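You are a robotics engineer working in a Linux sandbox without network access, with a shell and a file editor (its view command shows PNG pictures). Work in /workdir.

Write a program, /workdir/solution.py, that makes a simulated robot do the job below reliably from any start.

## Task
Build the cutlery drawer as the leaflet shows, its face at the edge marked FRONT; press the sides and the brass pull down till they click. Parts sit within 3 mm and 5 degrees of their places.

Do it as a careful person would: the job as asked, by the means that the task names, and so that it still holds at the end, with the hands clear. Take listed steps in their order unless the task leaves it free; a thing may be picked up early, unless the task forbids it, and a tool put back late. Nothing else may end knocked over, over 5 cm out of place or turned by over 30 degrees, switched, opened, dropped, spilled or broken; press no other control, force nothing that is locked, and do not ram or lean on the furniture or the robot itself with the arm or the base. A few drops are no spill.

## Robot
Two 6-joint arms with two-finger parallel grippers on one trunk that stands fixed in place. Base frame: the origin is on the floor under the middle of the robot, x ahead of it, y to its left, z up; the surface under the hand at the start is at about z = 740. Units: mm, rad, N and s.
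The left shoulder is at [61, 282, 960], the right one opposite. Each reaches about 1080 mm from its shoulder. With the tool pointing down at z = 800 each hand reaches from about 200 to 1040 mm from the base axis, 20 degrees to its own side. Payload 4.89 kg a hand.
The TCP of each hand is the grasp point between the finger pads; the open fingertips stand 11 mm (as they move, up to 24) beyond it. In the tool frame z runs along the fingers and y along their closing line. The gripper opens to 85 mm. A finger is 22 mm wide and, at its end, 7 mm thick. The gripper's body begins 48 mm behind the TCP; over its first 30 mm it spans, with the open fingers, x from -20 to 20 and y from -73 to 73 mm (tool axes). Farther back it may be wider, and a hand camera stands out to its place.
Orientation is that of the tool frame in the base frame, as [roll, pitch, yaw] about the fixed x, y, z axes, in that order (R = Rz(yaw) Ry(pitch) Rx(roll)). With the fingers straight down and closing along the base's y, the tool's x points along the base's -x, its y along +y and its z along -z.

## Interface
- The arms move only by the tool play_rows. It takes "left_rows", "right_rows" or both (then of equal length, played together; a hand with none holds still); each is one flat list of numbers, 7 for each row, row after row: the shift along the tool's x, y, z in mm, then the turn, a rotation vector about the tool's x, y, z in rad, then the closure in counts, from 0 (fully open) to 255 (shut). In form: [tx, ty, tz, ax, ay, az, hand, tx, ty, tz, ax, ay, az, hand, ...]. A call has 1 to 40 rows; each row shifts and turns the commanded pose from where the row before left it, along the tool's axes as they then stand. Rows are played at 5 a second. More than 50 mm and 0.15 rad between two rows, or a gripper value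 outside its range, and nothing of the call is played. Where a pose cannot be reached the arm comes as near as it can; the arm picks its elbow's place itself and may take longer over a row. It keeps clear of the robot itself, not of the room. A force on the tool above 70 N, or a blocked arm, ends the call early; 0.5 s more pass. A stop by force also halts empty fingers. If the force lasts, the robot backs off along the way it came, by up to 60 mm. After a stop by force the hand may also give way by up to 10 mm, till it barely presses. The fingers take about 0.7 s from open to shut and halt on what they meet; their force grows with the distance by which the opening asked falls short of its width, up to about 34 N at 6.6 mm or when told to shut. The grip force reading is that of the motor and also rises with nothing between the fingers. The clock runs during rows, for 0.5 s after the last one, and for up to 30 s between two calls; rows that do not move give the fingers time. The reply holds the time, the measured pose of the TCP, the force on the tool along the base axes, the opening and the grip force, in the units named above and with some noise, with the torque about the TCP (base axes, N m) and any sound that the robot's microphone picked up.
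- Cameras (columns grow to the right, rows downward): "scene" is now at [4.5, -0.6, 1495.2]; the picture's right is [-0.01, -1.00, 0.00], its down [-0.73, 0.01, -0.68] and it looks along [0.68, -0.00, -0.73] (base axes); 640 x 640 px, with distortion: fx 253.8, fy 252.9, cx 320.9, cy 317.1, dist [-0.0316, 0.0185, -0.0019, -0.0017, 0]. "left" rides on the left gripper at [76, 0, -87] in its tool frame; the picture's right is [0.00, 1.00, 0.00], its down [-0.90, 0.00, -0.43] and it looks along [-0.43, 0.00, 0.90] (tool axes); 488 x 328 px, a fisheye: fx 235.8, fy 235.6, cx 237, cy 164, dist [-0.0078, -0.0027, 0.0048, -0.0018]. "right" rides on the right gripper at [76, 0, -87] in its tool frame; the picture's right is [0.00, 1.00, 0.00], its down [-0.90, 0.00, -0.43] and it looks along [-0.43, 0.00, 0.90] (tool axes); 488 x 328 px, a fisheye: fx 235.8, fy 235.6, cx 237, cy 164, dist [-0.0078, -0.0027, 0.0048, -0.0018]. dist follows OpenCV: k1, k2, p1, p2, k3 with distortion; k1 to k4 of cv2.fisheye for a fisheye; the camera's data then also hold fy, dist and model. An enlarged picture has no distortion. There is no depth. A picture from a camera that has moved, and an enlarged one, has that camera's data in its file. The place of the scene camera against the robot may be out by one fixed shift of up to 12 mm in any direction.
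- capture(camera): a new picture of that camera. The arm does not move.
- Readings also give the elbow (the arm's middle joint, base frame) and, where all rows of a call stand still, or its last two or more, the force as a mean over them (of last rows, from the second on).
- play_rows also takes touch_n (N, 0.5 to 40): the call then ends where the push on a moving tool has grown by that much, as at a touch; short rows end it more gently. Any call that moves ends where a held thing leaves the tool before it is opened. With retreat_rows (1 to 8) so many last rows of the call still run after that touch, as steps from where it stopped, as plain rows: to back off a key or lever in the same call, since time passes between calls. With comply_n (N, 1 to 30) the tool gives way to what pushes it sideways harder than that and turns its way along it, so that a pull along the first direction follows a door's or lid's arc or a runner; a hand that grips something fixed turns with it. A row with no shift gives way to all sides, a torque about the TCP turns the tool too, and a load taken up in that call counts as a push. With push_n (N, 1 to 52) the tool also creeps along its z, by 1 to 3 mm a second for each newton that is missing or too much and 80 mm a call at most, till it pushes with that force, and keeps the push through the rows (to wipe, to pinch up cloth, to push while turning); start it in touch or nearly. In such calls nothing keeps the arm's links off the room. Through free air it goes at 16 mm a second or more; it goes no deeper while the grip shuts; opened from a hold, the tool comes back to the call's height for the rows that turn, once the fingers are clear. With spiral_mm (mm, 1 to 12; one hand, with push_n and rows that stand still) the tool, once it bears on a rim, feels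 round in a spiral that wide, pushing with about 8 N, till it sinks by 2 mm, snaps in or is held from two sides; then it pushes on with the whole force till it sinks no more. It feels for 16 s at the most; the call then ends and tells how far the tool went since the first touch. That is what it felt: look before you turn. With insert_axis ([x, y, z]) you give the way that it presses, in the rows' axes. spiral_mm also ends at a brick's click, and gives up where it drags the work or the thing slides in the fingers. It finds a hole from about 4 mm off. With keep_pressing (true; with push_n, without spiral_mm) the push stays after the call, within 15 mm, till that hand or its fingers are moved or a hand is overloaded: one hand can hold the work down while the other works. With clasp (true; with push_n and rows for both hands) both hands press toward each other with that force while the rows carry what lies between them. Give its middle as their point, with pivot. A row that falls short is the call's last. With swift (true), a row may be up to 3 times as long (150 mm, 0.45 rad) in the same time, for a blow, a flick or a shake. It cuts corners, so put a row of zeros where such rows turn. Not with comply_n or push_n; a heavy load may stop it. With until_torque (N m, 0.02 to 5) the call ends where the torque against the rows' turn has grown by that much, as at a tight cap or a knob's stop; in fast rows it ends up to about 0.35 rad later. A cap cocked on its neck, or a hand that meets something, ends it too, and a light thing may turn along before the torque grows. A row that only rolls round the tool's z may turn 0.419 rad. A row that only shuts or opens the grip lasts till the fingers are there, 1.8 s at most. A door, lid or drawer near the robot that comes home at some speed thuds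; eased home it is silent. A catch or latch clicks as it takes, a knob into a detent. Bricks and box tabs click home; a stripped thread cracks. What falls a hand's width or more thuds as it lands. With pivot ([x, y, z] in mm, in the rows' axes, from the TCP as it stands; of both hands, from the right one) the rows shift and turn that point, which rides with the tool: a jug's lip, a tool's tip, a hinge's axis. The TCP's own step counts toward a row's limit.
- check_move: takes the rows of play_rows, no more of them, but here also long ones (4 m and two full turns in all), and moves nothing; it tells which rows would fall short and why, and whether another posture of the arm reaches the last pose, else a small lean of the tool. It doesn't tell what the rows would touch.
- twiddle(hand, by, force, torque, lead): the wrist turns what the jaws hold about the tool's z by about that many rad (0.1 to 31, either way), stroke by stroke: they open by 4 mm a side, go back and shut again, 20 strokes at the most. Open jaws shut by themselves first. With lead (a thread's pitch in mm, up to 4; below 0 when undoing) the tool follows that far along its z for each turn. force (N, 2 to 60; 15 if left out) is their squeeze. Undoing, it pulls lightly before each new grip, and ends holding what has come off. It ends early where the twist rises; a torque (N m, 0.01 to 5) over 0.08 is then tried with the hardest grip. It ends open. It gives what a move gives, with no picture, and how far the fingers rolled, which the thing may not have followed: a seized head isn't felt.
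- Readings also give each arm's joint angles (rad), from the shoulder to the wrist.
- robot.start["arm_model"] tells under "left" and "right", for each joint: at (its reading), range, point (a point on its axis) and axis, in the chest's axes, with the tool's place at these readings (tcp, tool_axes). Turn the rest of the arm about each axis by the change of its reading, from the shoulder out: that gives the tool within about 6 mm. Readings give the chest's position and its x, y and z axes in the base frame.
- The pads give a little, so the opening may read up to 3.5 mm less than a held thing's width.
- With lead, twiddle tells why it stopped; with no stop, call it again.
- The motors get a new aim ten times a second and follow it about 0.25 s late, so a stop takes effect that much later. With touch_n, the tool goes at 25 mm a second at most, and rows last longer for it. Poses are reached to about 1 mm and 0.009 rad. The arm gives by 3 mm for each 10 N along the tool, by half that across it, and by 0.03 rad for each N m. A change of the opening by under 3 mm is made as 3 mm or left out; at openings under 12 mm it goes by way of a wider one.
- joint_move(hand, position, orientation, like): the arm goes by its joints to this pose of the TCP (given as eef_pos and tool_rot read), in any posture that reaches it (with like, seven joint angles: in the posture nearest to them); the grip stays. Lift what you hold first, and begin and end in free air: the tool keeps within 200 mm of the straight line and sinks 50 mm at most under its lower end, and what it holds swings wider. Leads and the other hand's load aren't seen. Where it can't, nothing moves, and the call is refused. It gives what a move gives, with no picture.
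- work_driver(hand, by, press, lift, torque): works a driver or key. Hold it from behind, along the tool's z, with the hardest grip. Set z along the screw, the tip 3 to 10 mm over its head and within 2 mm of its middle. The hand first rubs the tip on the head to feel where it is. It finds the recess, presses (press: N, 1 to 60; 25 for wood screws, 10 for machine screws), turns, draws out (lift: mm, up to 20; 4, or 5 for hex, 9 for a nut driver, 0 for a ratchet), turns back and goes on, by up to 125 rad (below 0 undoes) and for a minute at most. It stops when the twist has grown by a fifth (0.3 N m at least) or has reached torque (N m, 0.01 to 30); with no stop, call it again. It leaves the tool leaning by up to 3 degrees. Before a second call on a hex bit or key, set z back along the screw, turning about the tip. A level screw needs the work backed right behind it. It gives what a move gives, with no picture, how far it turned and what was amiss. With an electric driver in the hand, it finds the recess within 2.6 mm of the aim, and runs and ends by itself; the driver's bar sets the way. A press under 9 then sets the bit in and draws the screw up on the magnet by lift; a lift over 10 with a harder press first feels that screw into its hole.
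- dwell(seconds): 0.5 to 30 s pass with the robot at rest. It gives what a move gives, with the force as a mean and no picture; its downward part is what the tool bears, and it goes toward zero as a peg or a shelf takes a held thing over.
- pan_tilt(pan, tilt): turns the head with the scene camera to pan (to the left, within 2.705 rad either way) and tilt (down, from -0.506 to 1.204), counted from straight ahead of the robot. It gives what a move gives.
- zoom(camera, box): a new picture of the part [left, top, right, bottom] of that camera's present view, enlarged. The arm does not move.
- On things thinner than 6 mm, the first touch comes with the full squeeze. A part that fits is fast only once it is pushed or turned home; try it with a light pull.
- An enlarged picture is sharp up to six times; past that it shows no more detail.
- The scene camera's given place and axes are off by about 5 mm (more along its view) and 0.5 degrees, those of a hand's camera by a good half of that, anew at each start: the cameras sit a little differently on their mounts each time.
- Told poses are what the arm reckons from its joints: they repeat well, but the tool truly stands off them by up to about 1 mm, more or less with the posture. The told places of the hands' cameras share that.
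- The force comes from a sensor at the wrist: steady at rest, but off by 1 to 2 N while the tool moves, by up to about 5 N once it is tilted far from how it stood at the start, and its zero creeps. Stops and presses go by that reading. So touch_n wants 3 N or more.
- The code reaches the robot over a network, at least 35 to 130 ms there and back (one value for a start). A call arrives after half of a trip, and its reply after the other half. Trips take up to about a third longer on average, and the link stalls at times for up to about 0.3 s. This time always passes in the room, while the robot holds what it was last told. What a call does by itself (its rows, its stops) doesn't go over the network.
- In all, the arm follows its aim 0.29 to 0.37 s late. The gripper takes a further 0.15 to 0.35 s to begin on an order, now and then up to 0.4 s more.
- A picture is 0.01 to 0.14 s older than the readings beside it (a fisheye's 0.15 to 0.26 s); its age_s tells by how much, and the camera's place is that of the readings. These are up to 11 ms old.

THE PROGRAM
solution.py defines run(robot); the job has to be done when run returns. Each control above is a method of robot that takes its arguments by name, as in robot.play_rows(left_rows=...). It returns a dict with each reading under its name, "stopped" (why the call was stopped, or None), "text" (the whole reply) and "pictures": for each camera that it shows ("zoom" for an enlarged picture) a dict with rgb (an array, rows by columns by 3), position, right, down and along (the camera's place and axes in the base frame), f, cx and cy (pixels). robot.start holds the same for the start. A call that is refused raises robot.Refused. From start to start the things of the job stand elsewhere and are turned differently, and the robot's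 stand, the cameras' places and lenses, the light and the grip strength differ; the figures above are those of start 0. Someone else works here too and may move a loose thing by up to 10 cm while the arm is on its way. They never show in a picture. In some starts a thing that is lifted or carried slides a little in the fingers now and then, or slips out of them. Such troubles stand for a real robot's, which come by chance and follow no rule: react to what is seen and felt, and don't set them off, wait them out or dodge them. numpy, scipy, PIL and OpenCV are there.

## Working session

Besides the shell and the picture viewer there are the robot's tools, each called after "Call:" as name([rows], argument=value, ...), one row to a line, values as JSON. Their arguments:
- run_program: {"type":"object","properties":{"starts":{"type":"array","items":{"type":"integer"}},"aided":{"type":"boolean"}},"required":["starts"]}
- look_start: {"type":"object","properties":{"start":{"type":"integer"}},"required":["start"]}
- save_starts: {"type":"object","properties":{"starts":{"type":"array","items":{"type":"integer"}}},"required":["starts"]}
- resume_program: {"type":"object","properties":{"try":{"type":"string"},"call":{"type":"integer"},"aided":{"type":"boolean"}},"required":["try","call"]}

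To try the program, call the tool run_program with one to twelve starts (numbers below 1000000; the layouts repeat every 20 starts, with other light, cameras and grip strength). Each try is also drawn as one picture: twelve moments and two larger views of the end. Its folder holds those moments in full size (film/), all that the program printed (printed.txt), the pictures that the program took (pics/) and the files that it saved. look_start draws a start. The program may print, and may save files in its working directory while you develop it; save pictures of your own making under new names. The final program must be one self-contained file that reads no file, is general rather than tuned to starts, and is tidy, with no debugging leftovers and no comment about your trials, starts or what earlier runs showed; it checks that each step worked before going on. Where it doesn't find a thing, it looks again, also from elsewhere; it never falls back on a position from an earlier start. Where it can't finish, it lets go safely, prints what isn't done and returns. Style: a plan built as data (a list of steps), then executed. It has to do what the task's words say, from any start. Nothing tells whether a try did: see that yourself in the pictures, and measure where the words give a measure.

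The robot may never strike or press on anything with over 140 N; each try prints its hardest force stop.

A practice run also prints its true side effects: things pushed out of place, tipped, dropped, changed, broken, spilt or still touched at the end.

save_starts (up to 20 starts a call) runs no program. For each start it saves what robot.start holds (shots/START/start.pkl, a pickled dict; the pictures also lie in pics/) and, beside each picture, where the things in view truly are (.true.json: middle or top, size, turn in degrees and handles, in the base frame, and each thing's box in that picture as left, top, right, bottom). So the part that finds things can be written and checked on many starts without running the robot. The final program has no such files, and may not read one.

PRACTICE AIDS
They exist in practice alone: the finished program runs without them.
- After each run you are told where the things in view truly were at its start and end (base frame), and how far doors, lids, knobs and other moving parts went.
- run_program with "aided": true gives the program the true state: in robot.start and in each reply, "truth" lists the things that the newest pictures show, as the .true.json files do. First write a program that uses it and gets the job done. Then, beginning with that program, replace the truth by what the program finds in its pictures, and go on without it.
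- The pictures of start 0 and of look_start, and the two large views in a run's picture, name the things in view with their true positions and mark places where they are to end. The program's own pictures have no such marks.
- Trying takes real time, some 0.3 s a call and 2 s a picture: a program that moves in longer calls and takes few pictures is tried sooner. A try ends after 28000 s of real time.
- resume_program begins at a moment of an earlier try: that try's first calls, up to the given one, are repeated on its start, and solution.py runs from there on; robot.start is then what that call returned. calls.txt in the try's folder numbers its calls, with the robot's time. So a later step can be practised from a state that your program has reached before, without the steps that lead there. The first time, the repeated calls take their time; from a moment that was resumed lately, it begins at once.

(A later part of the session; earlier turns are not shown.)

```bash
cd /workdir && cat src/85_skills.py src/90_plan.py src/95_run.py
```

```text
# ---------------------------------------------------------------------------------------------
# What the hands do
# ---------------------------------------------------------------------------------------------

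def slid(sinks, tilts):
    """The fit of a load that may have sunk and turned between the pads."""
    return Refit((1.5, 0.7, 4.0, 0.0005, 0.05, 0.0005),
                 [[shift(z=-sink) @ spin(Y, tilt) for sink in sinks for tilt in tilts],
                  [shift(along) for along in (0, -2.5, 2.5)]])


STILL_HELD = Refit((0.4, 0.05, 0.6, 0.0005, 0.002, 0.0005), [[shift()]], DOUBTFUL)
SLID = slid((0, 6), (0, -0.07, 0.07, -0.18, 0.18))
SLID_FAR = slid((-6, 0, 6, 12, 18), (0, -0.1, 0.1, -0.26, 0.26))
SEATED = Refit((1.5, 1.5, 4.0, 0.03, 0.03, 0.01),
               [[shift(z=rise) for rise in (0, 5, 11)] + [shift(y=off) for off in (-9, -4, 4, 9)]])
NUDGES = ((0, 0), (0, 0), (0, 1.5), (0, -1.5), (2, 0), (-2, 0))
SHAKES = ((0, 0, -1), (1.2, 0, -1.5), (0, 1.2, -1.5), (-1.2, 0, -2), (0, -1.2, -2), (0, 0, -3),
          (0, 0, -4.5))
SHOWING_ROOM = ((0, 0), (40, 0), (0, 40), (40, 80), (100, 80), (170, 80))
LOOK_DISTANCE = 110.0
GIVE = 0.26
FIRM, GENTLE = 50.0, 12.0


def stand_off(cell, tool, opening):
    """The tool's pose, backed off till the fingers, open or shut, are clear of everything."""
    obstacles, fingers = cell.world.obstacles(), gripper_boxes(opening) + gripper_boxes(0)
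    poses = [tool @ shift(z=-back) for back in np.arange(15.0, 120.0, 3.0)]
    return next((pose for pose in poses if fingers.at(pose).gap(obstacles) > 6), poses[-1])


def close_on(arm, part, grasp):
    """Slide the open fingers over the part and shut them on it."""
    start = arm.aim
    met = arm.touch(part.pose @ grasp.tool, 8)
    if not met:
        arm.set_opening(0)
    if met or abs(arm.opening - grasp.width) > 3.5:
        arm.set_opening(grasp.opening)
        arm.move(start, step=15.0)
        raise Setback(f"the {arm.side} hand got no hold of the {part.name}")
    error = difference(arm.pose, part.pose @ grasp.tool) * (1, 0, 1, 0, 1, 0)
    arm.load, arm.grasp = part, grasp
    arm.hold = inverse(grasp.tool @ make_pose(error[:3], error[3:]))


def take(cell, arm, part, grasp):
    """Look at the part from some way off and from close by, then take hold of it."""
    arm.set_opening(grasp.opening)
    cell.travel(arm, within_reach(arm, part.pose @ grasp.tool @ shift(z=-LOOK_DISTANCE)))
    pictures = cell.close_ups(arm, part)
    confirm(cell.world, part, pictures)
    cell.travel(arm, stand_off(cell, part.pose @ grasp.tool, grasp.opening))
    confirm(cell.world, part, cell.close_ups(arm, part), earlier=pictures)
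    arm.move(stand_off(cell, part.pose @ grasp.tool, grasp.opening))
    close_on(arm, part, grasp)


def let_go(cell, arm):
    """Open the fingers and draw them off the part."""
    arm.load = None
    arm.set_opening(arm.grasp.opening)
    arm.move(stand_off(cell, arm.aim, arm.grasp.opening), step=15.0)


def lift(cell, arm):
    """Raise the load straight up till it is free."""
    part, start = arm.load, arm.aim
    height = free_height(part.boxes(), cell.world.obstacles(without=[part]), 6.0) + 10
    if arm.touch(raised(start, height), 15):
        arm.touch(start, 15)
        let_go(cell, arm)
        raise Setback(f"the {part.name} is stuck")


def pick(cell, transfer, part):
    """Pick the part up, unless the arm holds it already."""
    if transfer.arm.load is not part:
        cell.engage(transfer.arm)
        take(cell, transfer.arm, part, transfer.grasp)
        lift(cell, transfer.arm)


def show_load(cell, arm):
    """If the scene camera sees a thin load edge on, turn it; returns whether it was turned."""
    place, obstacles = arm.load.pose[:3, 3], cell.world.obstacles(without=[arm.load])
    sight = unit(cell.overview.eye - place)
    if arm.grasp.width > 20 or abs(arm.aim[:3, 1] @ sight) > 0.4:
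        return False
    for (inward, rise), turn in itertools.product(SHOWING_ROOM, (0.5, -0.5, 0.8, -0.8, 1.2, -1.2)):
        nearer = place + inward * toward_base(arm, place) + rise * Z
        pose = shift(*nearer) @ spin(Z, turn) @ shift(*-place) @ arm.aim
        posture = arm.posture(pose)
        if (abs(pose[:3, 1] @ sight) > 0.5 and clearance(arm.moving().at(pose), obstacles) > 12
                and posture.easy and abs(posture.turn - arm.posture(arm.aim).turn) < 2):
            cell.travel(arm, pose)
            return True
    return False


def measure_load(cell, arm, with_drawer=False, edge_on=False):
    """Measure how the load sits between the pads, along which it may have slid."""
    world, part, tool = cell.world, arm.load, arm.pose
    pictures = cell.close_ups(arm, part, [part, *world.built] if with_drawer else [part])
    drawer = measure_drawer(world, pictures, [pictures[-1].mount]) if with_drawer else []
    pivot = tool @ shift(z=6) @ spin(Y, np.arctan2(tool[2, 0], tool[2, 2]))
    refits = [STILL_HELD, SLID, SLID_FAR] if edge_on else [SLID, SLID_FAR]
    measure_part(world, part, pictures, pivot, refits, drawer)
    arm.hold = inverse(tool) @ part.pose


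def set_down(cell, arm, goal):
    """Carry the load to a place on the table and leave it there."""
    part = arm.load
    cell.travel(arm, raised(goal, TRAVEL_MARGIN + 5) @ inverse(arm.hold))
    show_load(cell, arm)
    measure_load(cell, arm)
    cell.travel(arm, raised(goal, 8) @ inverse(arm.hold))
    arm.touch(raised(goal, -6) @ inverse(arm.hold), 4)
    part.pose = goal
    let_go(cell, arm)


def hand_over(cell, part, giver, meeting, taker):
    """Pass the part from one hand to the other."""
    pick(cell, giver, part)
    cell.travel(giver.arm, meeting @ inverse(giver.arm.hold))
    measure_load(cell, giver.arm)
    expected = part.pose
    try:
        take(cell, taker.arm, part, taker.grasp)
    finally:
        part.pose = expected if part.pose is None else part.pose
        giver.arm.hold = inverse(giver.arm.pose) @ part.pose
    let_go(cell, giver.arm)
    cell.travel(giver.arm, giver.arm.aim @ shift(z=-50))
    cell.rest(giver.arm)


def line_up(cell, arm, tool_at, height):
    """Bring the load to this height over its seat, and correct its place by sight."""
    world, part = cell.world, arm.load
    cell.travel(arm, tool_at(height + 20))
    edge_on = show_load(cell, arm)
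    measure_load(cell, arm, with_drawer=True)
    if edge_on:
        cell.travel(arm, tool_at(height + 20))
    for _ in range(4):
        arm.move(tool_at(height))
        expected = inverse(world.bottom.pose) @ part.pose
        measure_load(cell, arm, with_drawer=True, edge_on=edge_on)
        if apart(part.shape, inverse(world.bottom.pose) @ part.pose, expected) < 1.5:
            break
    arm.move(tool_at(height))


def pass_rim(arm, tool_at, rim):
    """Ease the load past a rim, shaking it a little; returns whether it hangs free again."""
    arm.play([arm.aim] * 3)
    free = arm.force[2]
    log('   reach', (difference(arm.pose, arm.aim) * K6).round(1))
    if arm.touch(tool_at(rim + 1.5), 8):
        return False
    poses = [tool_at(rim + z, x, y) for x, y, z in SHAKES for _ in range(2)]
    stopped = arm.play(poses + poses[-1:] * 2, touch_n=20)
    log('   rim', rim, 'force', arm.force - (0, 0, free), arm.link.readings[arm.side + "_moment"], stopped)
    return not stopped and arm.force[2] - free < 1.4


def insert(cell, arm, step, seat):
    """Hold the load over its seat, line it up by sight and lower it in.  If it catches on a rim,
    try again, later also a little aside."""
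    world, part, top = cell.world, arm.load, step.rims[0]

    def tool_at(height, x=0.0, y=0.0):
        over = shift(x, y - step.lead * np.clip(height / top, 0, 1), height)
        return world.bottom.pose @ over @ seat @ shift(*nudge) @ inverse(arm.hold)

    cell.engage(arm)
    for nudge in NUDGES:
        line_up(cell, arm, tool_at, top + 5)
        if all(pass_rim(arm, tool_at, rim) for rim in step.rims):
            if step.rub:
                arm.touch(tool_at(1), 5)
                arm.play([tool_at(1, step.rub * x) for x in (0, 0.5, 1, 1, 0, -1, -1, -1, 0, 0)])
            arm.touch(tool_at(-3), 20 if part.shape.catches else 10)
        short = (inverse(world.bottom.pose) @ part.pose)[2, 3] - seat[2, 3]
        log('   short %.1f' % short, nudge)
        if cell.clicked or short < min(top / 2, 6.5):
            return let_go(cell, arm)
        arm.move(raised(arm.aim, top + 20 - short), step=14.0)
    world.drawer_doubted = True
    raise Setback(f"the {part.name} doesn't go in")


def fingertip_on(cell, places):
    """Set shut fingertips on the first of the places; returns their arm and its force reading
    from before the touch."""
    plan = plan_fingertip(cell.arms, places, cell.world.obstacles())
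    if plan is None:
        raise Setback("no hand reaches the place to press on")
    arm, pose = plan
    cell.engage(arm)
    arm.set_opening(0)
    if arm.opening > 3.5:
        arm.set_opening(arm.opening + 18)
        raise Setback(f"something is still between the fingers of the {arm.side} hand")
    cell.travel(arm, raised(pose, 15))
    free = arm.force
    if not arm.touch(raised(pose, -12), 5):
        arm.move(raised(pose, 15))
        raise Setback("there was nothing to press on")
    return arm, free


def press(cell, part, place, force):
    """Press on a place on the part's top, harder and harder up to the force or till it clicks.
    The push is aimed into the bottom, so as not to lever the drawer.  Returns the tool's pose."""
    bottom, point = cell.world.bottom.pose, carry(part.pose, (*place, part.shape.half[2]))
    foot = carry(bottom, np.clip(carry(inverse(bottom), point), -123, 123) * (1, 1, 0))
    arm, free = fingertip_on(cell, [point])
    start, latched = arm.aim, cell.link.latched
    excess = gripper_boxes(0).at(start).gap(part.boxes())
    log('   excess at touch %.1f' % excess)
    if excess > 3.2:
        part.pose = raised(part.pose, excess)
        raise Setback(f"the {part.name} stands higher than it seemed")
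    for _ in range(12):
        push = arm.force - free
        wanted = min(push[2] + 20, force + 7) * unit(point - foot)
        log('   pressing', arm.pose[:3, 3] - start[:3, 3], arm.aim[:3, 3] - start[:3, 3], push, 'wanted', wanted)
        if (push[2] > force or cell.link.latched != latched
                or arm.play([shift(*(GIVE * (push - wanted))) @ arm.aim] * 3)):
            break
    pressed = arm.pose
    log('   pressed', arm.pose[:3, 3] - start[:3, 3], arm.force - free, 'excess %.1f' % gripper_boxes(0).at(pressed).gap(part.boxes()))
    arm.move(start, raised(start, 15), step=15.0)
    return pressed


def click_home(cell, parts):
    """Press on the first of the parts, and on all of them if a catch has popped open, till all
    catches hold; returns whether they do."""
    parts = [part for part in parts if part.shape.catches]
    suspects = parts if cell.link.popped else parts[:1]
    for part, place in ((part, place) for part in suspects for place in part.shape.catches):
        if cell.link.latched < len(parts):
            press(cell, part, place, FIRM)
    return cell.link.latched >= len(parts)


def drag(cell, part, place, way, force):
    """Draw a part over the table with the fingertips, which press on a place on its top."""
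    arm, _ = fingertip_on(cell, [place, place + way])
    poses = arm.way(arm.aim, shift(*way) @ arm.aim, max(5.0, np.linalg.norm(way) / 36))
    arm.play([arm.aim] * 3 + poses, push_n=force)
    part.pose = shift(*way) @ part.pose
    arm.move(raised(arm.aim, 30), step=15.0)


def inspect(cell, part, seat):
    """Look at a part in its seat; returns its shift and turn from there."""
    world, place = cell.world, part.pose[:3, 3]
    arm = min(cell.arms, key=lambda arm: np.linalg.norm(arm.aim[:3, 3] - place))
    if np.linalg.norm(arm.aim[:3, 3] - place) < 150:
        cell.travel(arm, within_reach(arm, arm.aim @ shift(z=-60)))
    else:
        cell.view(arm, place, 220)
    pictures = cell.close_ups(arm, part, [part, *world.built])
    drawer = measure_drawer(world, pictures, [pictures[-1].mount])
    part.pose = world.bottom.pose @ seat
    score = measure_part(world, part, pictures, part.pose, [SEATED], drawer)
    if score < 0.35 and not cell.clicked:
        part.lose()
        raise Setback(f"the {part.name} isn't in its seat")
    log('   off', (difference(part.pose, world.bottom.pose @ seat) * K6).round(1))
    return difference(part.pose, world.bottom.pose @ seat)


def get_clear(cell):
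    """Raise the hands that are low."""
    world = cell.world
    for arm in cell.arms:
        arm.aim = arm.pose
        boxes = arm.moving().at(arm.aim)
        if boxes.lowest() < TABLE + 110:
            height = free_height(boxes, world.obstacles(without=[arm.load]), 8.0)
            arm.touch(raised(arm.aim, height + (0 if arm.load else 15)), 15)
        if not arm.load and arm.aim[2, 3] < TABLE + 140:
            cell.travel(arm, within_reach(arm, raised(arm.aim, TABLE + 150 - arm.aim[2, 3])))


# ---------------------------------------------------------------------------------------------
# The leaflet's steps
# ---------------------------------------------------------------------------------------------

@dataclass(eq=False)
class Step:
    """A part and its seat.  The rims are the heights over the seat at which the part enters
    holes or grooves.  It starts down in front of its seat by the lead, to keep it off its
    neighbours.  Just over its seat it moves to and fro by the rub, to drop into a notch."""
    part: str
    seat: np.ndarray
    rims: tuple
    lead: float = 0.0
    rub: float = 0.0


ACROSS = np.pi / 2
ASSEMBLY = [
    Step("left side", seat("left side", -123, 0, yaw=ACROSS), (9,)),
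    Step("right side", seat("right side", 123, 0, yaw=ACROSS), (9,)),
    Step("inner front", seat("inner front", 0, -123), (68,)),
    Step("back", seat("back", 0, 123), (68,)),
    Step("cross divider", seat("cross divider", 0, 58), (68,)),
    *(Step("long divider", seat("long divider", x, -32.5, yaw=ACROSS), (68, 45))
      for x in LONG_SLOTS),
    *(Step("short divider", seat("short divider", x, 90.5, yaw=ACROSS), (68, 45))
      for x in SHORT_SLOTS),
    Step("face", seat("face", 0, -145.2, foot=3), (77, 20), lead=2.5),
    Step("pull", seat("pull", 0, -153.4, foot=82), (16,), rub=3.5),
    Step("till", seat("till", 0, 88, foot=57), (23,), lead=1.5),
]


# ---------------------------------------------------------------------------------------------
# Carrying out the plan
# ---------------------------------------------------------------------------------------------

ATTEMPTS = 12
TOLERANCE = 2.0


def park(cell, part, onward=None, site=None):
    """Set the part down clear of the drawer and of its way to a new site; returns whether there
    was a way to."""
    bottom = cell.world.bottom
    site = bottom.pose if site is None else site
    keep_clear = (swept(bottom.shape.boxes, bottom.pose, site).grown(-30)
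                  + finished_drawer(ASSEMBLY).at(site))
    transfer = plan_parking(cell.arms, cell.world, part, keep_clear, onward)
    if transfer:
        pick(cell, transfer, part)
        set_down(cell, transfer.arm, transfer.goal)
    return transfer is not None


def pass_on(cell, part, goal):
    """Get the part from one hand into the other; returns whether there was a way to."""
    handover = plan_handover(cell.arms, cell.world, part, goal)
    if handover:
        hand_over(cell, part, *handover)
    return handover is not None


def draw_out(cell, part):
    """Draw the part to where it is easier to take; returns whether there was a way to."""
    way = None if holder(cell.arms, part) else plan_drag(cell.arms, cell.world, part)
    if way is not None:
        drag(cell, part, top_of(part), way, 8)
        part.lose()
        get_clear(cell)
        find(cell, part)
    return way is not None


def prepare(cell):
    """Clear a site that the arms reach well, bring the bottom there and read its print."""
    world, bottom = cell.world, cell.world.bottom
    if world.drawer_doubted:
        look_at_drawer(cell)
    find_lost(cell)
    site = plan_site(cell.arms, world, ASSEMBLY)
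    log('site', site[:2, 3] - bottom.pose[:2, 3])
    hindrances = in_the_way(world, site, ASSEMBLY) + [arm.load for arm in cell.arms if arm.load]
    for part in reversed(dict.fromkeys(hindrances)):
        if not park(cell, part, site=site):
            draw_out(cell, part)
            raise Setback(f"the {part.name} is in the way")
    way = site[:3, 3] - bottom.pose[:3, 3]
    if np.linalg.norm(way) > 10:
        drag(cell, bottom, top_of(bottom) + 60 * unit(way), way, 20)
    pictures = look_at_drawer(cell)
    if not turn_to_front(world, pictures):
        raise Setback("the word FRONT isn't to be seen")
    room, planned_room = (room_to_build(world, pose, ASSEMBLY) for pose in (bottom.pose, site))
    if apart(bottom.shape, bottom.pose, site) > 35 or room < min(3, planned_room - 3):
        raise Setback("the bottom isn't at its site")


def fetch(cell, part, step):
    """Get the part into a hand that can seat it; returns the transfer that is left to do."""
    world = cell.world
    for _ in range(4):
        goal = world.bottom.pose @ step.seat
        transfer = plan_transfer(cell.arms, world, part, goal)
        if transfer:
            pick(cell, transfer, part)
            return transfer
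        if not (park(cell, part, onward=goal) or pass_on(cell, part, goal)
                or draw_out(cell, part) or park(cell, part)):
            break
    if not holder(cell.arms, part):
        for doubted in [other for other in world.loose if other.boxes().gap(part.boxes()) < 25]:
            doubted.lose()
    raise Setback(f"no hand can take the {part.name} to its seat")


def secure(cell, part, step):
    """Press the part home and make sure that it is; returns whether it is."""
    world = cell.world
    seat = inverse(world.bottom.pose) @ nearest_alike(
        part.shape, world.bottom.pose @ step.seat, part.pose)
    fast = click_home(cell, [part, *world.built])
    off = inspect(cell, part, seat)
    if part.shape.catches:
        return fast
    if np.hypot(*off[:2]) > TOLERANCE or np.abs(off[3:]).max() > 0.06:
        return False
    if abs(off[2]) < TOLERANCE:
        return True
    part.pose = upright(part.shape, part.pose)
    fingers = gripper_boxes(0).at(press(cell, part, (0, 0), GENTLE))
    return fingers.gap(part.shape.boxes.at(world.bottom.pose @ seat)) < TOLERANCE


def nearly_seated(cell, part, step):
    goal = cell.world.bottom.pose @ step.seat
    off = np.abs(difference(nearest_alike(part.shape, part.pose, goal), goal))
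    limits = 4, 4, min(12, step.rims[-1] - 2), 0.1, 0.1, 0.05
    return not holder(cell.arms, part) and np.all(off < limits)


def build_in(cell, step):
    """Take a part to its seat, unless it is there, and see it home."""
    world, part = cell.world, cell.world.next_part(step.part)
    if world.drawer_doubted:
        look_at_drawer(cell)
    if cell.clicked:
        part.pose = world.bottom.pose @ step.seat
    if not holder(cell.arms, part):
        find_lost(cell)
    if part.pose is None:
        find(cell, part)
    if not (nearly_seated(cell, part, step) and secure(cell, part, step)):
        transfer = fetch(cell, part, step)
        log('transfer', transfer.arm.side, transfer.cost)
        insert(cell, transfer.arm, step, inverse(world.bottom.pose) @ transfer.goal)
        if not secure(cell, part, step):
            raise Setback(f"the {part.name} doesn't go home")
    part.seat = step.seat
    world.set_drawer(world.bottom.pose)


def check_catches(cell):
    if not click_home(cell, cell.world.built):
        raise Setback("not all catches were heard to click")


def finish(cell):
    """Set down what is still held, and take the hands away."""
    for arm in cell.arms:
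        if arm.load and not park(cell, arm.load):
            raise Setback(f"there is no place to leave the {arm.load.name}")
    get_clear(cell)
    for arm in cell.arms:
        cell.rest(arm)


def start_afresh(cell, step=None):
    """Set down what is held, take the hands away, and doubt the drawer and the step's part."""
    cell.world.drawer_doubted = True
    part = step and cell.world.next_part(step.part)
    finish(cell)
    if part and part.pose is not None:
        part.lose()


def persist(cell, action, *arguments):
    """Carry out an action, and after a setback try it again; afresh, if that setback has come
    before.  Returns the last setback if all attempts fail, else None."""
    troubles = []
    for _ in range(ATTEMPTS):
        try:
            if troubles:
                get_clear(cell)
                if troubles.count(troubles[-1]) % 2 == 0:
                    start_afresh(cell, *arguments)
            action(cell, *arguments)
            return None
        except Setback as setback:
            log('SETBACK', setback)
            troubles.append(str(setback))
    return troubles[-1]


PLAN = [("finding the parts", survey), ("laying out the bottom", prepare),
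        *((f"building in the {step.part}", build_in, step) for step in ASSEMBLY),
        ("making sure of the catches", check_catches)]


def run(robot):
    cell = Cell(robot, [step.part for step in ASSEMBLY])
    for index, (_, action, *arguments) in enumerate(PLAN):
        trouble = persist(cell, action, *arguments)
        if trouble:
            print(f"Given up: {trouble}. Not done: {', '.join(name for name, *_ in PLAN[index:])}.")
            break
    trouble = persist(cell, finish)
    if trouble:
        print(f"The hands aren't clear: {trouble}.")
```

```bash
cd /workdir && cat dev/final.sh dev/build.sh && cat dev/hooks.py dev/hooks2.py dev/x_drop.py && cat dev/t_ev.py && cat dev/snap.py && cp -r src /tmp/src_before_c11 && bash dev/final.sh && wc -l solution.py
```

```text
#!/bin/bash
cd /workdir; cat src/[0-9]*.py | grep -v '^ *log(' | sed -e :a -e '/^\n*$/{$d;N;ba' -e '}' > solution.py; python3 -m py_compile solution.py
#!/bin/bash
# usage: build.sh [extra files appended]
cd /workdir; cat src/[0-9]*.py "$@" > solution.py; python3 -m py_compile solution.py
# ---- development hooks (never part of the final program) ----
import time, pickle, traceback
np.set_printoptions(precision=2, suppress=True, linewidth=200)
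K6 = np.array([1, 1, 1, 1e3, 1e3, 1e3])
NAMES={'drawer bottom':'bottom','drawer back':'back','drawer face':'face','top till':'till','left drawer side':'left side','right drawer side':'right side','edge pull':'pull'}
LOG = open("log.txt", "w")
def log(*a):
    print(*a, file=LOG, flush=True)
def true_parts(truth):
    out=[]
    for t in truth:
        n=NAMES.get(t['name'],t['name'])
        if n not in SHAPES: continue
        P=shift(*t['centre'])@spin(Z,np.radians(t['yaw']))
        if 'side' in n: P=P@spin(Z,np.pi/2)@shift(z=4.5)
        if n=='face': P=P@shift(y=-11.5,z=0.5)
        if n=='cross divider' and t.get('tilt',0)>60: P=P@spin(X,np.pi/2)
        out.append((n,P,t))
    return out
def err(part, truth):
    es=[difference(part.pose@S,P) for n,P,t in true_parts(truth) if n==part.name for S in (part.shape.symmetries if part.name!='bottom' else [np.eye(4)])]
    return min(es,key=lambda e:np.linalg.norm(e[:3])+50*np.linalg.norm(e[3:])) if es else None
# ---- tracing ----
CELL = []
def _truth(): return CELL[0].link.readings.get('truth') or []
def _now(): return '%.0f' % CELL[0].link.readings['time_s']
CALLS=[0]
_call = Link.call
def _call2(self, control, **a):
    CALLS[0] += 1
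    r = _call(self, control, **a)
    h = r['text'].partition('heard:')[2].strip()
    if h or (r['stopped'] and 'as was asked' not in r['stopped']): log('   call', CALLS[0], control, '|', (r['stopped'] or '')[:90], '| heard', h)
    return r
Link.call = _call2
_init = Cell.__init__
def _init2(self, *a):
    _init(self, *a); CELL.append(self)
Cell.__init__ = _init2
SHOTS = []
_pic = Cell.picture
def _pic2(self, data, camera):
    p = _pic(self, data, camera); p.data, p.cam, p.n = data, camera, CALLS[0]; return p
Cell.picture = _pic2
def trace(name, after=None):
    f = globals()[name]
    @__import__('functools').wraps(f)
    def g(*a, **k):
        log(f'[{_now()}s #{CALLS[0]} cpu{time.process_time():.0f}]', name, *[getattr(x, 'name', None) or getattr(x, 'part', None) or getattr(x, 'side', '') for x in a if not isinstance(x,(Cell,World))])
        r = f(*a, **k)
        if after: after(r, *a)
        return r
    globals()[name] = g
def _e(part):
    e = err(part, _truth()) if part.pose is not None else None
    return None if e is None else (e * K6).round(1)
def _snap(tag, world, part, pictures):
    pickle.dump(dict(tag=tag, part=world.parts.index(part), last=part.last_pose, truth=_truth(), pics=[(p.data, p.cam, p.mount.pose, (p.arms.centres, p.arms.axes, p.arms.halves)) for p in pictures],
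        parts=[(p.name, p.pose, p.seat) for p in world.parts + [world.leaflet]], racks=(world.racks.centres, world.racks.axes, world.racks.halves), table=world.table, tools=[a.pose for a in CELL[0].arms]), open(f'snap_{CALLS[0]:03d}_{tag}.pkl', 'wb'))
_confirm = confirm
def confirm(world, part, pictures, earlier=()):
    b = part.pose; _snap('confirm', world, part, [*earlier, *pictures])
    _confirm(world, part, pictures, earlier)
    log('   confirm', (difference(part.pose, b) * K6).round(1), 'err', _e(part))
_mp = measure_part
def measure_part(world, part, pictures, pivot, searches, drawer):
    b = part.pose; _snap('measure', world, part, pictures)
    r = _mp(world, part, pictures, pivot, searches, drawer)
    e = err(world.bottom, _truth())
    log('   part %.2f' % r, (difference(part.pose, b) * K6).round(1), 'err', _e(part), *(['drawer', (difference(world.bottom.pose, LASTB[0]) * K6).round(1)[[0,1,5]], 'err', None if e is None else e[:3].round(1)] if drawer else []))
    return r
_sa = search_around
def search_around(world, part, pictures, near):
    keep, part.last_pose = part.last_pose, near; _snap('find', world, part, pictures); part.last_pose = keep
    r = _sa(world, part, pictures, near)
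    if r: log('   at', r.pose[:3,3], 'up', r.pose[2,:3], 'err', _e(Part(part.name, r.pose)))
    return r
LASTB=[None]
_md = measure_drawer
def measure_drawer(world, pictures, *a):
    LASTB[0] = world.bottom.pose
    return _md(world, pictures, *a)
for _n in ('survey', 'prepare', 'build_in', 'find', 'look_for', 'pick', 'set_down', 'insert', 'press', 'inspect', 'drag', 'hand_over', 'get_clear', 'park', 'secure'):
    if _n in globals(): trace(_n)
def _state(cell):
    w = cell.world
    return dict(parts=[(p.pose, p.seat, p.last_pose) for p in w.parts + [w.leaflet]], racks=(w.racks.centres, w.racks.axes, w.racks.halves), table=w.table,
        mounts={k: m.pose for k, m in cell.mounts.items()}, closures=[a.closure for a in cell.arms], aims=[a.aim for a in cell.arms], start=START[0])
START = []
_persist = persist
def persist(cell, action, *a):
    index = next((i for i, p in enumerate(PLAN) if p[1] is action and p[2:] == a), len(PLAN))
    log(f'STEP {index} #{CALLS[0]}', a[0].part if a else '')
    pickle.dump(dict(_state(cell), index=index, calls=CALLS[0]), open(f'state_{index:02d}.pkl', 'wb'))
    return _persist(cell, action, *a)
PLAN = [(n, globals()[f.__name__], *a) for n, f, *a in PLAN]
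RESUME, STOP_AT = None, None
_run0 = run
def _run(robot):
    if not RESUME:
        START.append({k: v for k, v in robot.start.items() if k != 'truth'})
        return _run0(robot)
    s = pickle.load(open(f'/workdir/runs/{RESUME[0]}/state_{RESUME[1]:02d}.pkl', 'rb')); START.append(s['start'])
    now = dict(robot.start); robot.start = {**s['start'], **now, 'pictures': s['start']['pictures'], 'arm_model': s['start']['arm_model']}
    cell = Cell(robot, [st.part for st in ASSEMBLY]); w = cell.world; CALLS[0] = s['calls']
    for p, v in zip(w.parts + [w.leaflet], s['parts']): p.pose, p.seat, p.last_pose = v
    w.racks, w.table = Boxes(*s['racks']), s['table']
    for k, m in cell.mounts.items(): m.pose = m.prior = s['mounts'][k]
    cell.link.latched = sum(bool(p.shape.catches) for p in w.built)
    for a, c, aim in zip(cell.arms, s['closures'], s['aims']): a.closure, a.aim = c, aim
    for _, action, *a in PLAN[s['index']:STOP_AT]:
        if persist(cell, action, *a): break
def run(robot):
    try:
        _run(robot)
    except Exception:
        log(traceback.format_exc()); print('EXC', traceback.format_exc()[-300:])
    log('end', _now(), CALLS[0], 'cpu', time.process_time())
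# ---- practice only: let parts fall while they are carried, to exercise the recovery ----
DROP = dict(rng=None, done=set(), chance={'face': 0.9, 'pull': 0.5, 'till': 0.6}, other=0.3)
_play0 = Arm.play
def _play_drop(self, poses, **options):
    if DROP['rng'] is None:
        DROP['rng'] = np.random.default_rng(int(abs(self.link.readings['right_eef_pos'][0] * 1000 + CELL[0].overview.eye[2] * 77)))
    rng, part = DROP['rng'], self.load
    if part and not options and len(poses) >= 5 and id(part) not in DROP['done'] and len(CELL[0].world.loose) < 14:
        DROP['done'].add(id(part))
        if rng.random() < DROP['chance'].get(part.name, DROP['other']):
            k = int(rng.integers(1, len(poses)))
            poses = (poses + poses[-1:] * 3)[:k + 2]
            rows, aims = self.rows(poses[-40:])
            for row in rows[-3:]: row[6] = int(255 * (1 - (self.grasp.width + 7) / 85))
            self.link.call('play_rows', **{f'{self.side}_rows': sum(rows, [])})
            self.aim = self.pose
            self.link.call('play_rows', **{f'{self.side}_rows': [0, 0, 0, 0, 0, 0, 255]})
            log('   TESTDROP', part.name, (self.pose @ self.hold)[:3, 3], 'opening', self.opening)
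            self.follow_load('')
            return None
    return _play0(self, poses, **options)
Arm.play = _play_drop
ATTEMPTS = 7
exec(open('/workdir/dev/snap.py').read())
def det(pics,shape,pose,known):
    W=S=0
    for p in pics:
        e,s=Sighting(p,shape,Estimate(pose,RESTING),known).support()
        wt=(np.where((unit(e.normals)[...,2]>0.4).any(1),1.0,0.35)*np.minimum(p.scale(e.points),1)**2)[e.details]
        W+=wt.sum(); S+=wt@s[e.details]
    return '%3.0f/%.2f'%(W,S/max(W,1e-6))
for a in sys.argv[1:]:
    d,w,part,pics=load_snap(a); known=w.solids(without=[part]).grown(1.5)
    f=refine(pics,part.shape,part.pose,CLOSE,known)
    ways=[f.pose,*turned_about(f.pose)]
    print(a,part.name,len(pics),'%.2f'%f.score,[round(judge([p],part.shape,f.pose,known).score,2) for p in pics])
    for n in [part.name]+[LOOKALIKES[part.name]]*(part.name in LOOKALIKES) if part.name in LOOKALIKES else [part.name]:
        print('    ',n,' | '.join('%.0f %s'%(judge(pics,SHAPES[n],P,known).evidence,det(pics,SHAPES[n],P,known)) for P in ways))
exec(open('/workdir/dev/common.py').read())
def load_snap(path):
    if not path.startswith('/'):
        r,n=path.split(':'); path=glob.glob(f'/workdir/runs/{r}/snap_{int(n):03d}_*.pkl')[0]
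    d=pickle.load(open(path,'rb'))
    w=World([s.part for s in ASSEMBLY])
    for p,(n,pose,seat_) in zip(w.parts+[w.leaflet],d['parts']): p.name,p.pose,p.seat=n,pose,seat_
    w.racks=Boxes(*d['racks']); w.table=d['table']
    pics=[]
    for data,c,m,a in d['pics']:
        p=Picture(data,Estimate(m,SCENE_DRIFT),Boxes(*a)); p.cam=c; p.drifts=c=='scene'; pics.append(p)
    return d,w,w.parts[d['part']],pics
def overlay(w,part,p,up=1,drawer=True):
    S=[Sighting(p,part.shape,Estimate(part.pose,RESTING),w.solids(without=[part]).grown(.5))] if part.pose is not None else []
    if drawer: S.append(Sighting(p,w.drawer(),Estimate(w.bottom.pose,RESTING),w.solids(without=w.built).grown(3)))
    return draw(S,up)
2583 solution.py
```

```bash
cd /workdir && export OMP_NUM_THREADS=1 OPENBLAS_NUM_THREADS=1 && cat dev/common.py dev/t_show.py dev/ed.py dev/brief.sh dev/lg.sh; ls dev; df -h /workdir | tail -1; du -sh runs
```

```text
import sys,pickle,glob,time,cv2,numpy as np
sys.path.insert(0,'/workdir/dev')
for f in sorted(glob.glob('/workdir/src/[0-9]*.py')): exec(compile(open(f).read(),f,'exec'))
from dump import mont
def log(*a): pass
NAMES={'drawer bottom':'bottom','drawer back':'back','drawer face':'face','top till':'till','left drawer side':'left side','right drawer side':'right side','edge pull':'pull'}
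def true_parts(truth):
    out=[]
    for t in truth:
        n=NAMES.get(t['name'],t['name'])
        if n not in SHAPES: continue
        P=shift(*t['centre'])@spin(Z,np.radians(t['yaw']))
        if 'side' in n: P=P@spin(Z,np.pi/2)@shift(z=4.5)
        if n=='face': P=P@shift(y=-11.5,z=0.5)
        if n.endswith('divider'): P[2,3]=round(P[2,3]-0.5)+0.5 if abs(P[2,3]-746)>1 else P[2,3]
        if n.endswith('divider') and abs(t['foot_top_z'][1]-t['foot_top_z'][0]-45)<0.6: P[2,3]=t['foot_top_z'][0]+22.5
        if n=='cross divider' and t.get('tilt',0)>60: P=P@spin(X,np.pi/2)
        out.append((n,P,t))
    return out
def load(s): return pickle.load(open(f'/workdir/data/{s}.pkl','rb'))
def draw(sightings,up=1,img=None):
    pic=sightings[0].picture
    im=cv2.resize(np.ascontiguousarray(pic.rgb),None,fx=up,fy=up,interpolation=cv2.INTER_CUBIC) if img is None else img
    for s in sightings:
        e,sup=s.support()
        for p,v in zip(s.picture.project(e.points),sup):
            cv2.circle(im,tuple(np.round(((p+0.5)*up-0.5)*16).astype(int)),12,(int(255*(1-v)),int(255*v),0),-1,cv2.LINE_AA,4)
    return im
def sumboxes(l):
    o=Boxes()
    for b in l: o=o+b
    return o
def pics_of(d,mounts):
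    out=[]
    for sh in d['shots']:
        g=sumboxes([gripper_boxes(85).grown(1).at(sh['tools'][h]) for h in HANDS])
        p=Picture(sh['pic'],mounts[sh['cam']],g); p.tag=sh['tag']; p.cam=sh['cam']; out.append(p)
    return out
def new_mounts():
    m={h:Estimate(np.eye(4),[1.8,1.8,4.5,.004,.004,.004]) for h in HANDS}
    m['scene']=Estimate(np.eye(4),[10,10,12,.01,.01,.01]); return m
def calibrated(s):
    d=load(s); m=new_mounts(); pics=pics_of(d,m); parts=true_parts(d['truth'])
    B=[P for n,P,t in parts if n=='bottom'][0]
    others=sumboxes([SHAPES[n].boxes.grown(3).at(P) for n,P,t in parts if n!='bottom'])
    e=Estimate(B,[10,10,0.3,.001,.001,.05])
    S=[Sighting(p,SHAPES['bottom'],e,others) for p in pics if p.tag.startswith('bottom')]
    fit(S,[e,m['left'],m['right']],(8,4,2,1))
    S=[Sighting(p,SHAPES['bottom'],e,others) for p in pics if p.tag.startswith('tile')]
    fit(S,[m['scene']],(30,15,8,4,2,1))
    parts=[(n,e.pose if n=='bottom' else P,t) for n,P,t in parts]
    return d,m,pics,parts
K6=np.array([1,1,1,1e3,1e3,1e3])
np.set_printoptions(precision=2,suppress=True,linewidth=200)
class FakeLink:
    def __init__(s,start): s.readings=dict(start)
def true_world(s):
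    d=load(s); link=FakeLink(d['start']); arms=[Arm(link,h) for h in HANDS]
    w=World([st.part for st in ASSEMBLY])
    for n,P,t in true_parts(d['truth']):
        p=[p for p in w.parts if p.name==n and p.pose is None][0]; p.pose=P
    X0,Y0=[p.pose[:2,3]-(0,220) for p in w.parts if p.name=='right side'][0]
    w.leaflet.pose=shift(X0+192,Y0+55,TABLE+6)@spin(Z,-np.pi/2)@spin(X,-0.62)@shift(z=152.5)
    import os
    if os.path.exists('/workdir/data/leaf.pkl'): w.leaflet.pose=pickle.load(open('/workdir/data/leaf.pkl','rb'))[s]
    w.racks=Boxes.spans((X0-66,X0+66,Y0+205,Y0+431,740,762),(X0-150,X0+24,Y0-366,Y0-234,740,762))
    w.table=np.array([[X0-275,Y0-650],[X0+450,Y0+650]])
    return d,arms,w
def load_state(run,index):
    s=pickle.load(open(f'/workdir/runs/{run}/state_{index:02d}.pkl','rb'))
    link=FakeLink(s['start']); arms=[Arm(link,h) for h in HANDS]
    w=World([st.part for st in ASSEMBLY])
    for p,v in zip(w.parts+[w.leaflet],s['parts']): p.pose,p.seat,p.last_pose=v
    w.racks,w.table=Boxes(*s['racks']),s['table']
    return s,w,arms
def show_world(w):
    for p in w.parts:
        print(f'{p.name:14s}', None if p.pose is None else (p.pose[:3,3].round(1), 'up',p.pose[2,:3].round(2), 'yaw', round(np.degrees(heading(p.pose)),1)), 'built' if p.seat is not None else '')
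# montage of the pictures of find-snaps: RUN:CALL[:i,j]
exec(open('/workdir/dev/snap.py').read())
ims=[]
for a in sys.argv[1:]:
    r,n,*idx=a.split(':')
    d,w,part,pics=load_snap(f'{r}:{n}')
    for i in (map(int,idx[0].split(',')) if idx else [1]):
        im=np.ascontiguousarray(overlay(w,part,pics[i],1,False) if part.pose is not None else pics[i].rgb)
        s=480/max(im.shape[:2]); im=cv2.resize(im,None,fx=s,fy=s); o=np.zeros((480,480,3),np.uint8); o[:im.shape[0],:im.shape[1]]=im[:480,:480]
        cv2.putText(o,f'{r[-7:]}:{n}:{i}',(4,16),0,0.55,(255,255,0),2); ims.append(o)
while len(ims)%3: ims.append(np.zeros((480,480,3),np.uint8))
cv2.imwrite('/workdir/pics/v.png',np.vstack([np.hstack(ims[i:i+3]) for i in range(0,len(ims),3)])[...,::-1])
def sub(path, old, new, count=1):
    path='/workdir/src/'+path if not path.startswith('/') else path
    s=open(path).read()
    assert old in s, (path, old[:60])
    open(path,'w').write(s.replace(old,new,count))
def between(path, first, last, new):
    """replace from the text `first` up to (not including) the text `last` (None = end)"""
    path='/workdir/src/'+path if not path.startswith('/') else path
    s=open(path).read(); a=s.index(first); b=s.index(last,a+1) if last else len(s)
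    open(path,'w').write(s[:a]+new+s[b:])
#!/bin/bash
# usage: brief.sh run_folder...  : one line a step
cd /workdir/runs
for r in "$@"; do echo "== $r $(tail -1 $r/log.txt | cut -c1-30)"; awk '/^STEP/{printf "| %s%s ", substr($4,1,2), substr($5,1,1)} /^   short/{printf "%s ",$2} /heard (snap|click)/{printf "snap "} /TESTDROP/{printf "TD "} /heard thud/{printf "THUD "} /SETBACK/{sub("SETBACK ","");printf "<%s> ",$0} /\] (find|hand_over|drag|set_down|press) /{printf "%s ",$4} /Traceback/{printf "EXC "} /force on the tool|blocked/{printf "FORCE "} END{print ""}' $r/log.txt | cut -c1-900; done
#!/bin/bash
# usage: lg.sh run step_index [lines]
awk "/^STEP $2 /{f=1} f" /workdir/runs/$1/log.txt | sed -E 's/np.float64//g; s/ +/ /g; s/\[ /[/g; s/-0\. /0 /g; s/ 0\. / 0 /g; s/ cpu[0-9]+//' | cut -c1-170 | head -${3:-40}
brief.sh
build.sh
cmp_find.py
collect.py
common.py
dump.py
ed.py
final.sh
final_err.py
hooks.py
hooks2.py
lg.sh
lib0.py
mk_leaf.py
mont.py
r_survey.py
rect.py
replay.py
rims.py
snap.py
sv.py
t_131.py
t_184.py
t_184b.py
t_cal.py
t_cal2.py
t_cal3.py
t_caps.py
t_col.py
t_conf.py
t_ev.py
t_face.py
t_face2.py
t_face3.py
t_find.py
t_find2.py
t_grip.py
t_leaf.py
t_m2.py
t_m3.py
t_m4.py
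t_m5.py
t_m6.py
t_m7.py
t_mask.py
t_meas.py
t_mem.py
t_plan.py
t_pull.py
t_pull2.py
t_shape.py
t_show.py
t_site.py
t_site2.py
t_sym.py
t_v6.py
t_v7.py
v1.py
v2.py
v3.py
v4.py
v5.py
x_a.py
x_drop.py
x_pull.py
x_till.py
/dev/vda        252G   23G   59G  28% /
21G	runs
```

```bash
cd /workdir && export OMP_NUM_THREADS=1 OPENBLAS_NUM_THREADS=1 && bash dev/brief.sh $(ls runs | grep ^028) ; python3 dev/t_ev.py 028_start21:802 028_start26:583 028_start26:592 028_start26:604 028_start27:101 028_start27:116 028_start29:150 028_start29:170 028_start25:387 028_start25:393
```

```text
== 028_start20 end 2241 1090 cpu 707.28361475
|  |  set_down drag <the bottom isn't at its site> drag | les TD <the left side slipped out of the left hand> find press <the left side stands higher than it seemed> press snap | ris 1.7 press snap | inf 0.1 | ba TD <the back slipped out of the right hand> find 66.0 0.5 | crd -0.1 | lod 0.2 | lod 0.4 | lod THUD TD <the long divider slipped out of the left hand> find 0.5 | shd 1.0 | shd TD <the short divider slipped out of the left hand> find <the short divider isn't to be seen> find <the short divider isn't to be seen> find <the short divider isn't to be seen> find <the short divider isn't to be seen> find <the short divider isn't to be seen> find <the short divider isn't where it was> |  
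== 028_start21 end 1508 881 cpu 313.824136584
|  |  set_down TD drag | les 2.3 press snap | ris TD <the right side slipped out of the left hand> find 1.8 press snap | inf 0.2 | ba TD <the back slipped out of the right hand> find 64.4 -0.2 | crd <the cross divider stands otherwise than it seemed> 64.2 64.5 64.4 64.7 64.9 64.6 <the cross divider doesn't go in> 64.7 64.3 65.2 64.8 64.9 65.2 <the cross divider doesn't go in> set_down find 51.6 FORCE FORCE 42.4 snap 65.2 63.8 64.2 63.5 <the cross divider doesn't go in> 0.2 | lod -1.3 | lod TD <the long divider slipped out of the left hand> find <the long divider stands otherwise than it seemed> -0.1 | lod TD <the long divider slipped out of the left hand> find hand_over -0.1 | shd 18.4 -0.0 | shd <the short divider isn't where it was> find 0.4 | fa TD <the face slipped out of the right hand> find hand_over <the face isn't where it was> find hand_over <the face isn't where it was> find ha
== 028_start22 end 1498 738 cpu 411.115632723
|  |  | les 1.9 press snap | ris TD <the right side slipped out of the right hand> find hand_over 1.4 press snap | inf 0.5 | ba 0.4 | crd -0.0 | lod 0.1 | lod 0.5 | lod <the long divider slipped out of the left hand> find TD <the long divider slipped out of the left hand> find <no hand can take the long divider to its seat> find <the long divider isn't to be seen> find <the long divider isn't to be seen> find <no hand can take the long divider to its seat> find <the long divider isn't to be seen> |  
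== 028_start23 end 2357 1290 cpu 518.67621840
|  |  set_down TD drag | les 1.7 press snap | ris 1.7 press snap | inf 63.4 FORCE FORCE 48.2 snap 64.9 0.0 | ba 64.6 64.7 69.0 65.6 6.7 64.0 <the back doesn't go in> 64.7 65.2 69.5 68.9 FORCE FORCE 54.2 snap 65.5 <the back doesn't go in> set_down find 0.5 | crd <the cross divider isn't where it was> find 0.1 | lod 0.1 | lod -0.1 | lod -0.1 | shd THUD TD <the short divider slipped out of the left hand> find hand_over -0.3 | shd TD <the short divider slipped out of the left hand> find hand_over -0.1 | fa TD <the face slipped out of the right hand> find hand_over <the face isn't where it was> find hand_over <the face slipped out of the left hand> find <the left hand was stopped: stopped in row 9 (left hand): the held thing left the tool; the commanded pose is now the measured one> find -0.3 | pu TD <the pull slipped out of the left hand> find drag find drag find drag find drag find <no hand
== 028_start24 end 1045 645 cpu 170.11010877
|  |  set_down <the cross divider slipped out of the right hand> find set_down drag | les TD <the left side slipped out of the left hand> find 1.8 press snap | ris <the right side isn't where it was> find 1.3 press snap | inf -0.5 | ba 64.6 0.4 | crd hand_over -0.1 | lod -0.7 | lod -0.4 | lod -0.7 | shd -0.6 | shd -0.9 | fa <the face slipped out of the right hand> find TD <the face slipped out of the right hand> find hand_over -0.3 | pu -0.6 press snap | ti -0.7 |  |  
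== 028_start25 end 2876 1212 cpu 1138.9037439
|  |  set_down drag <the bottom isn't at its site> | les 2.2 press snap | ris 1.6 press snap | inf -0.3 | ba TD <the back slipped out of the right hand> find <the back isn't to be seen> find hand_over <the back isn't where it was> hand_over <the back isn't where it was> set_down find hand_over 0.2 | crd 0.1 | lod -0.0 | lod TD <the long divider slipped out of the left hand> find drag find hand_over -1.0 | lod TD <the long divider slipped out of the left hand> find -0.3 | shd -0.2 | shd TD <the short divider slipped out of the left hand> find hand_over 0.1 | fa THUD THUD TD <the face slipped out of the right hand> find <the face isn't to be seen> find <the face isn't to be seen> find <no hand can take the face to its seat> find <the face isn't to be seen> find <the face isn't to be seen> find <no hand can take the face to its seat> |  
== 028_start26 end 1224 605 cpu 364.69262862
|  |  set_down TD <the cross divider slipped out of the left hand> find set_down drag | les THUD TD <the left side slipped out of the left hand> find hand_over <the left side isn't where it was> find find hand_over 0.6 press snap | ris 1.3 press snap | inf TD <the inner front slipped out of the right hand> find hand_over 0.4 | ba 0.2 | crd hand_over <the cross divider slipped out of the left hand> find hand_over -0.3 | lod -0.3 | lod 0.1 | lod 0.0 | shd -0.5 | shd -0.2 | fa TD <the face slipped out of the right hand> find hand_over <the face slipped out of the right hand> find hand_over <the face stands otherwise than it seemed> <no hand can take the face to its seat> find hand_over <the face stands otherwise than it seemed> find hand_over <the face stands otherwise than it seemed> <no hand can take the face to its seat> |  
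== 028_start27 end 3014 1387 cpu 984.03735455
|  |  set_down drag | les THUD TD <the left side slipped out of the left hand> find hand_over <the left side isn't where it was> find find hand_over <the left side isn't where it was> find find hand_over 1.5 press snap | ris 1.6 press snap | inf 0.0 | ba TD <the back slipped out of the right hand> find hand_over 0.5 | crd 0.0 | lod -0.4 | lod -0.3 | lod 0.3 | shd THUD TD <the short divider slipped out of the left hand> find drag find drag FORCE find drag FORCE find drag FORCE find <no hand can take the short divider to its seat> find drag find hand_over 0.5 | shd TD <the short divider slipped out of the left hand> find <the short divider isn't to be seen> find <the short divider isn't to be seen> find <the short divider isn't to be seen> find <the short divider isn't to be seen> find <the short divider isn't to be seen> find <the short divider isn't to be seen> |  
== 028_start28 end 524 268 cpu 166.837986985
|  |  set_down THUD TD <the pull slipped out of the right hand> find set_down set_down set_down THUD TD <the cross divider slipped out of the left hand> find set_down drag | les THUD TD <the left side slipped out of the left hand> find <no hand can take the left side to its seat> find find find <no hand can take the left side to its seat> find find find <no hand can take the left side to its seat> find find find <no hand can take the left side to its seat> find find find <no hand can take the left side to its seat> find find find <no hand can take the left side to its seat> |  
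== 028_start29 end 2178 1040 cpu 643.47893573
|  |  set_down drag | les TD <the left side slipped out of the left hand> find 1.6 press snap FORCE FORCE | ris THUD TD <the right side slipped out of the left hand> find hand_over <the right side stands otherwise than it seemed> hand_over <the right side stands otherwise than it seemed> <there is no place to leave the right side> hand_over 1.5 press snap | inf -0.3 | ba TD <the back slipped out of the right hand> find | crd -0.4 | lod 0.2 | lod 5.8 | lod 0.2 | shd <the short divider slipped out of the left hand> find hand_over 0.8 | shd TD <the short divider slipped out of the left hand> find <the short divider isn't to be seen> find <the short divider isn't to be seen> find <the short divider isn't to be seen> find <the short divider isn't to be seen> find <the short divider isn't to be seen> find <the short divider isn't to be seen> |  
028_start21:802 face 2 0.62 [np.float64(0.77), np.float64(0.4)]
     face 12  84/0.59 | -20  50/0.05 | -50 128/0.06 | 0   0/0.00
028_start26:583 face 1 0.72 [np.float64(0.72)]
     face 4  61/0.52 | -9  20/0.00 | -25  57/0.00 | 6  17/0.78
028_start26:592 face 1 0.82 [np.float64(0.82)]
     face 3  61/0.51 | -9  20/0.00 | -25  57/0.00 | 6  17/0.78
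028_start26:604 face 1 0.83 [np.float64(0.83)]
     face 4  61/0.52 | -9  20/0.00 | -25  57/0.00 | 6  17/0.80
028_start27:101 left side 1 0.84 [np.float64(0.84)]
     left side 1   8/0.62 | -35 103/0.11 | -2   8/0.16 | -30 105/0.16
     right side -32 103/0.14 | -2   8/0.16 | -34 105/0.12 | 1   8/0.62
028_start27:116 left side 1 0.83 [np.float64(0.83)]
     left side 2   8/0.68 | -36 104/0.10 | -2   8/0.17 | -31 105/0.16
     right side -32 104/0.14 | -2   8/0.17 | -35 105/0.12 | 2   8/0.68
028_start29:150 right side 2 0.71 [np.float64(0.67), np.float64(0.71)]
     right side -16 126/0.32 | -7  19/0.10 | -60 233/0.19 | -2  19/0.36
     left side -2  19/0.36 | -21 126/0.28 | -7  20/0.10 | -54 233/0.22
028_start29:170 right side 1 0.74 [np.float64(0.74)]
     right side -1  19/0.41 | -5  35/0.32 | -14  40/0.10 | 3  22/0.60
     left side 3  16/0.66 | -9  38/0.22 | -4  41/0.34 | -6  21/0.16
028_start25:387 back 1 0.38 [np.float64(0.38)]
     back -1   8/0.34 | -3   6/0.03 | -1   8/0.34 | -3   6/0.03
     inner front -8  18/0.03 | -8  18/0.01 | -8  18/0.03 | -8  18/0.01
028_start25:393 back 1 0.40 [np.float64(0.4)]
     back -1  10/0.30 | -3   6/0.02 | -1  10/0.30 | -3   6/0.02
     inner front -7  18/0.06 | -8  18/0.00 | -7  18/0.06 | -8  18/0.00
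```

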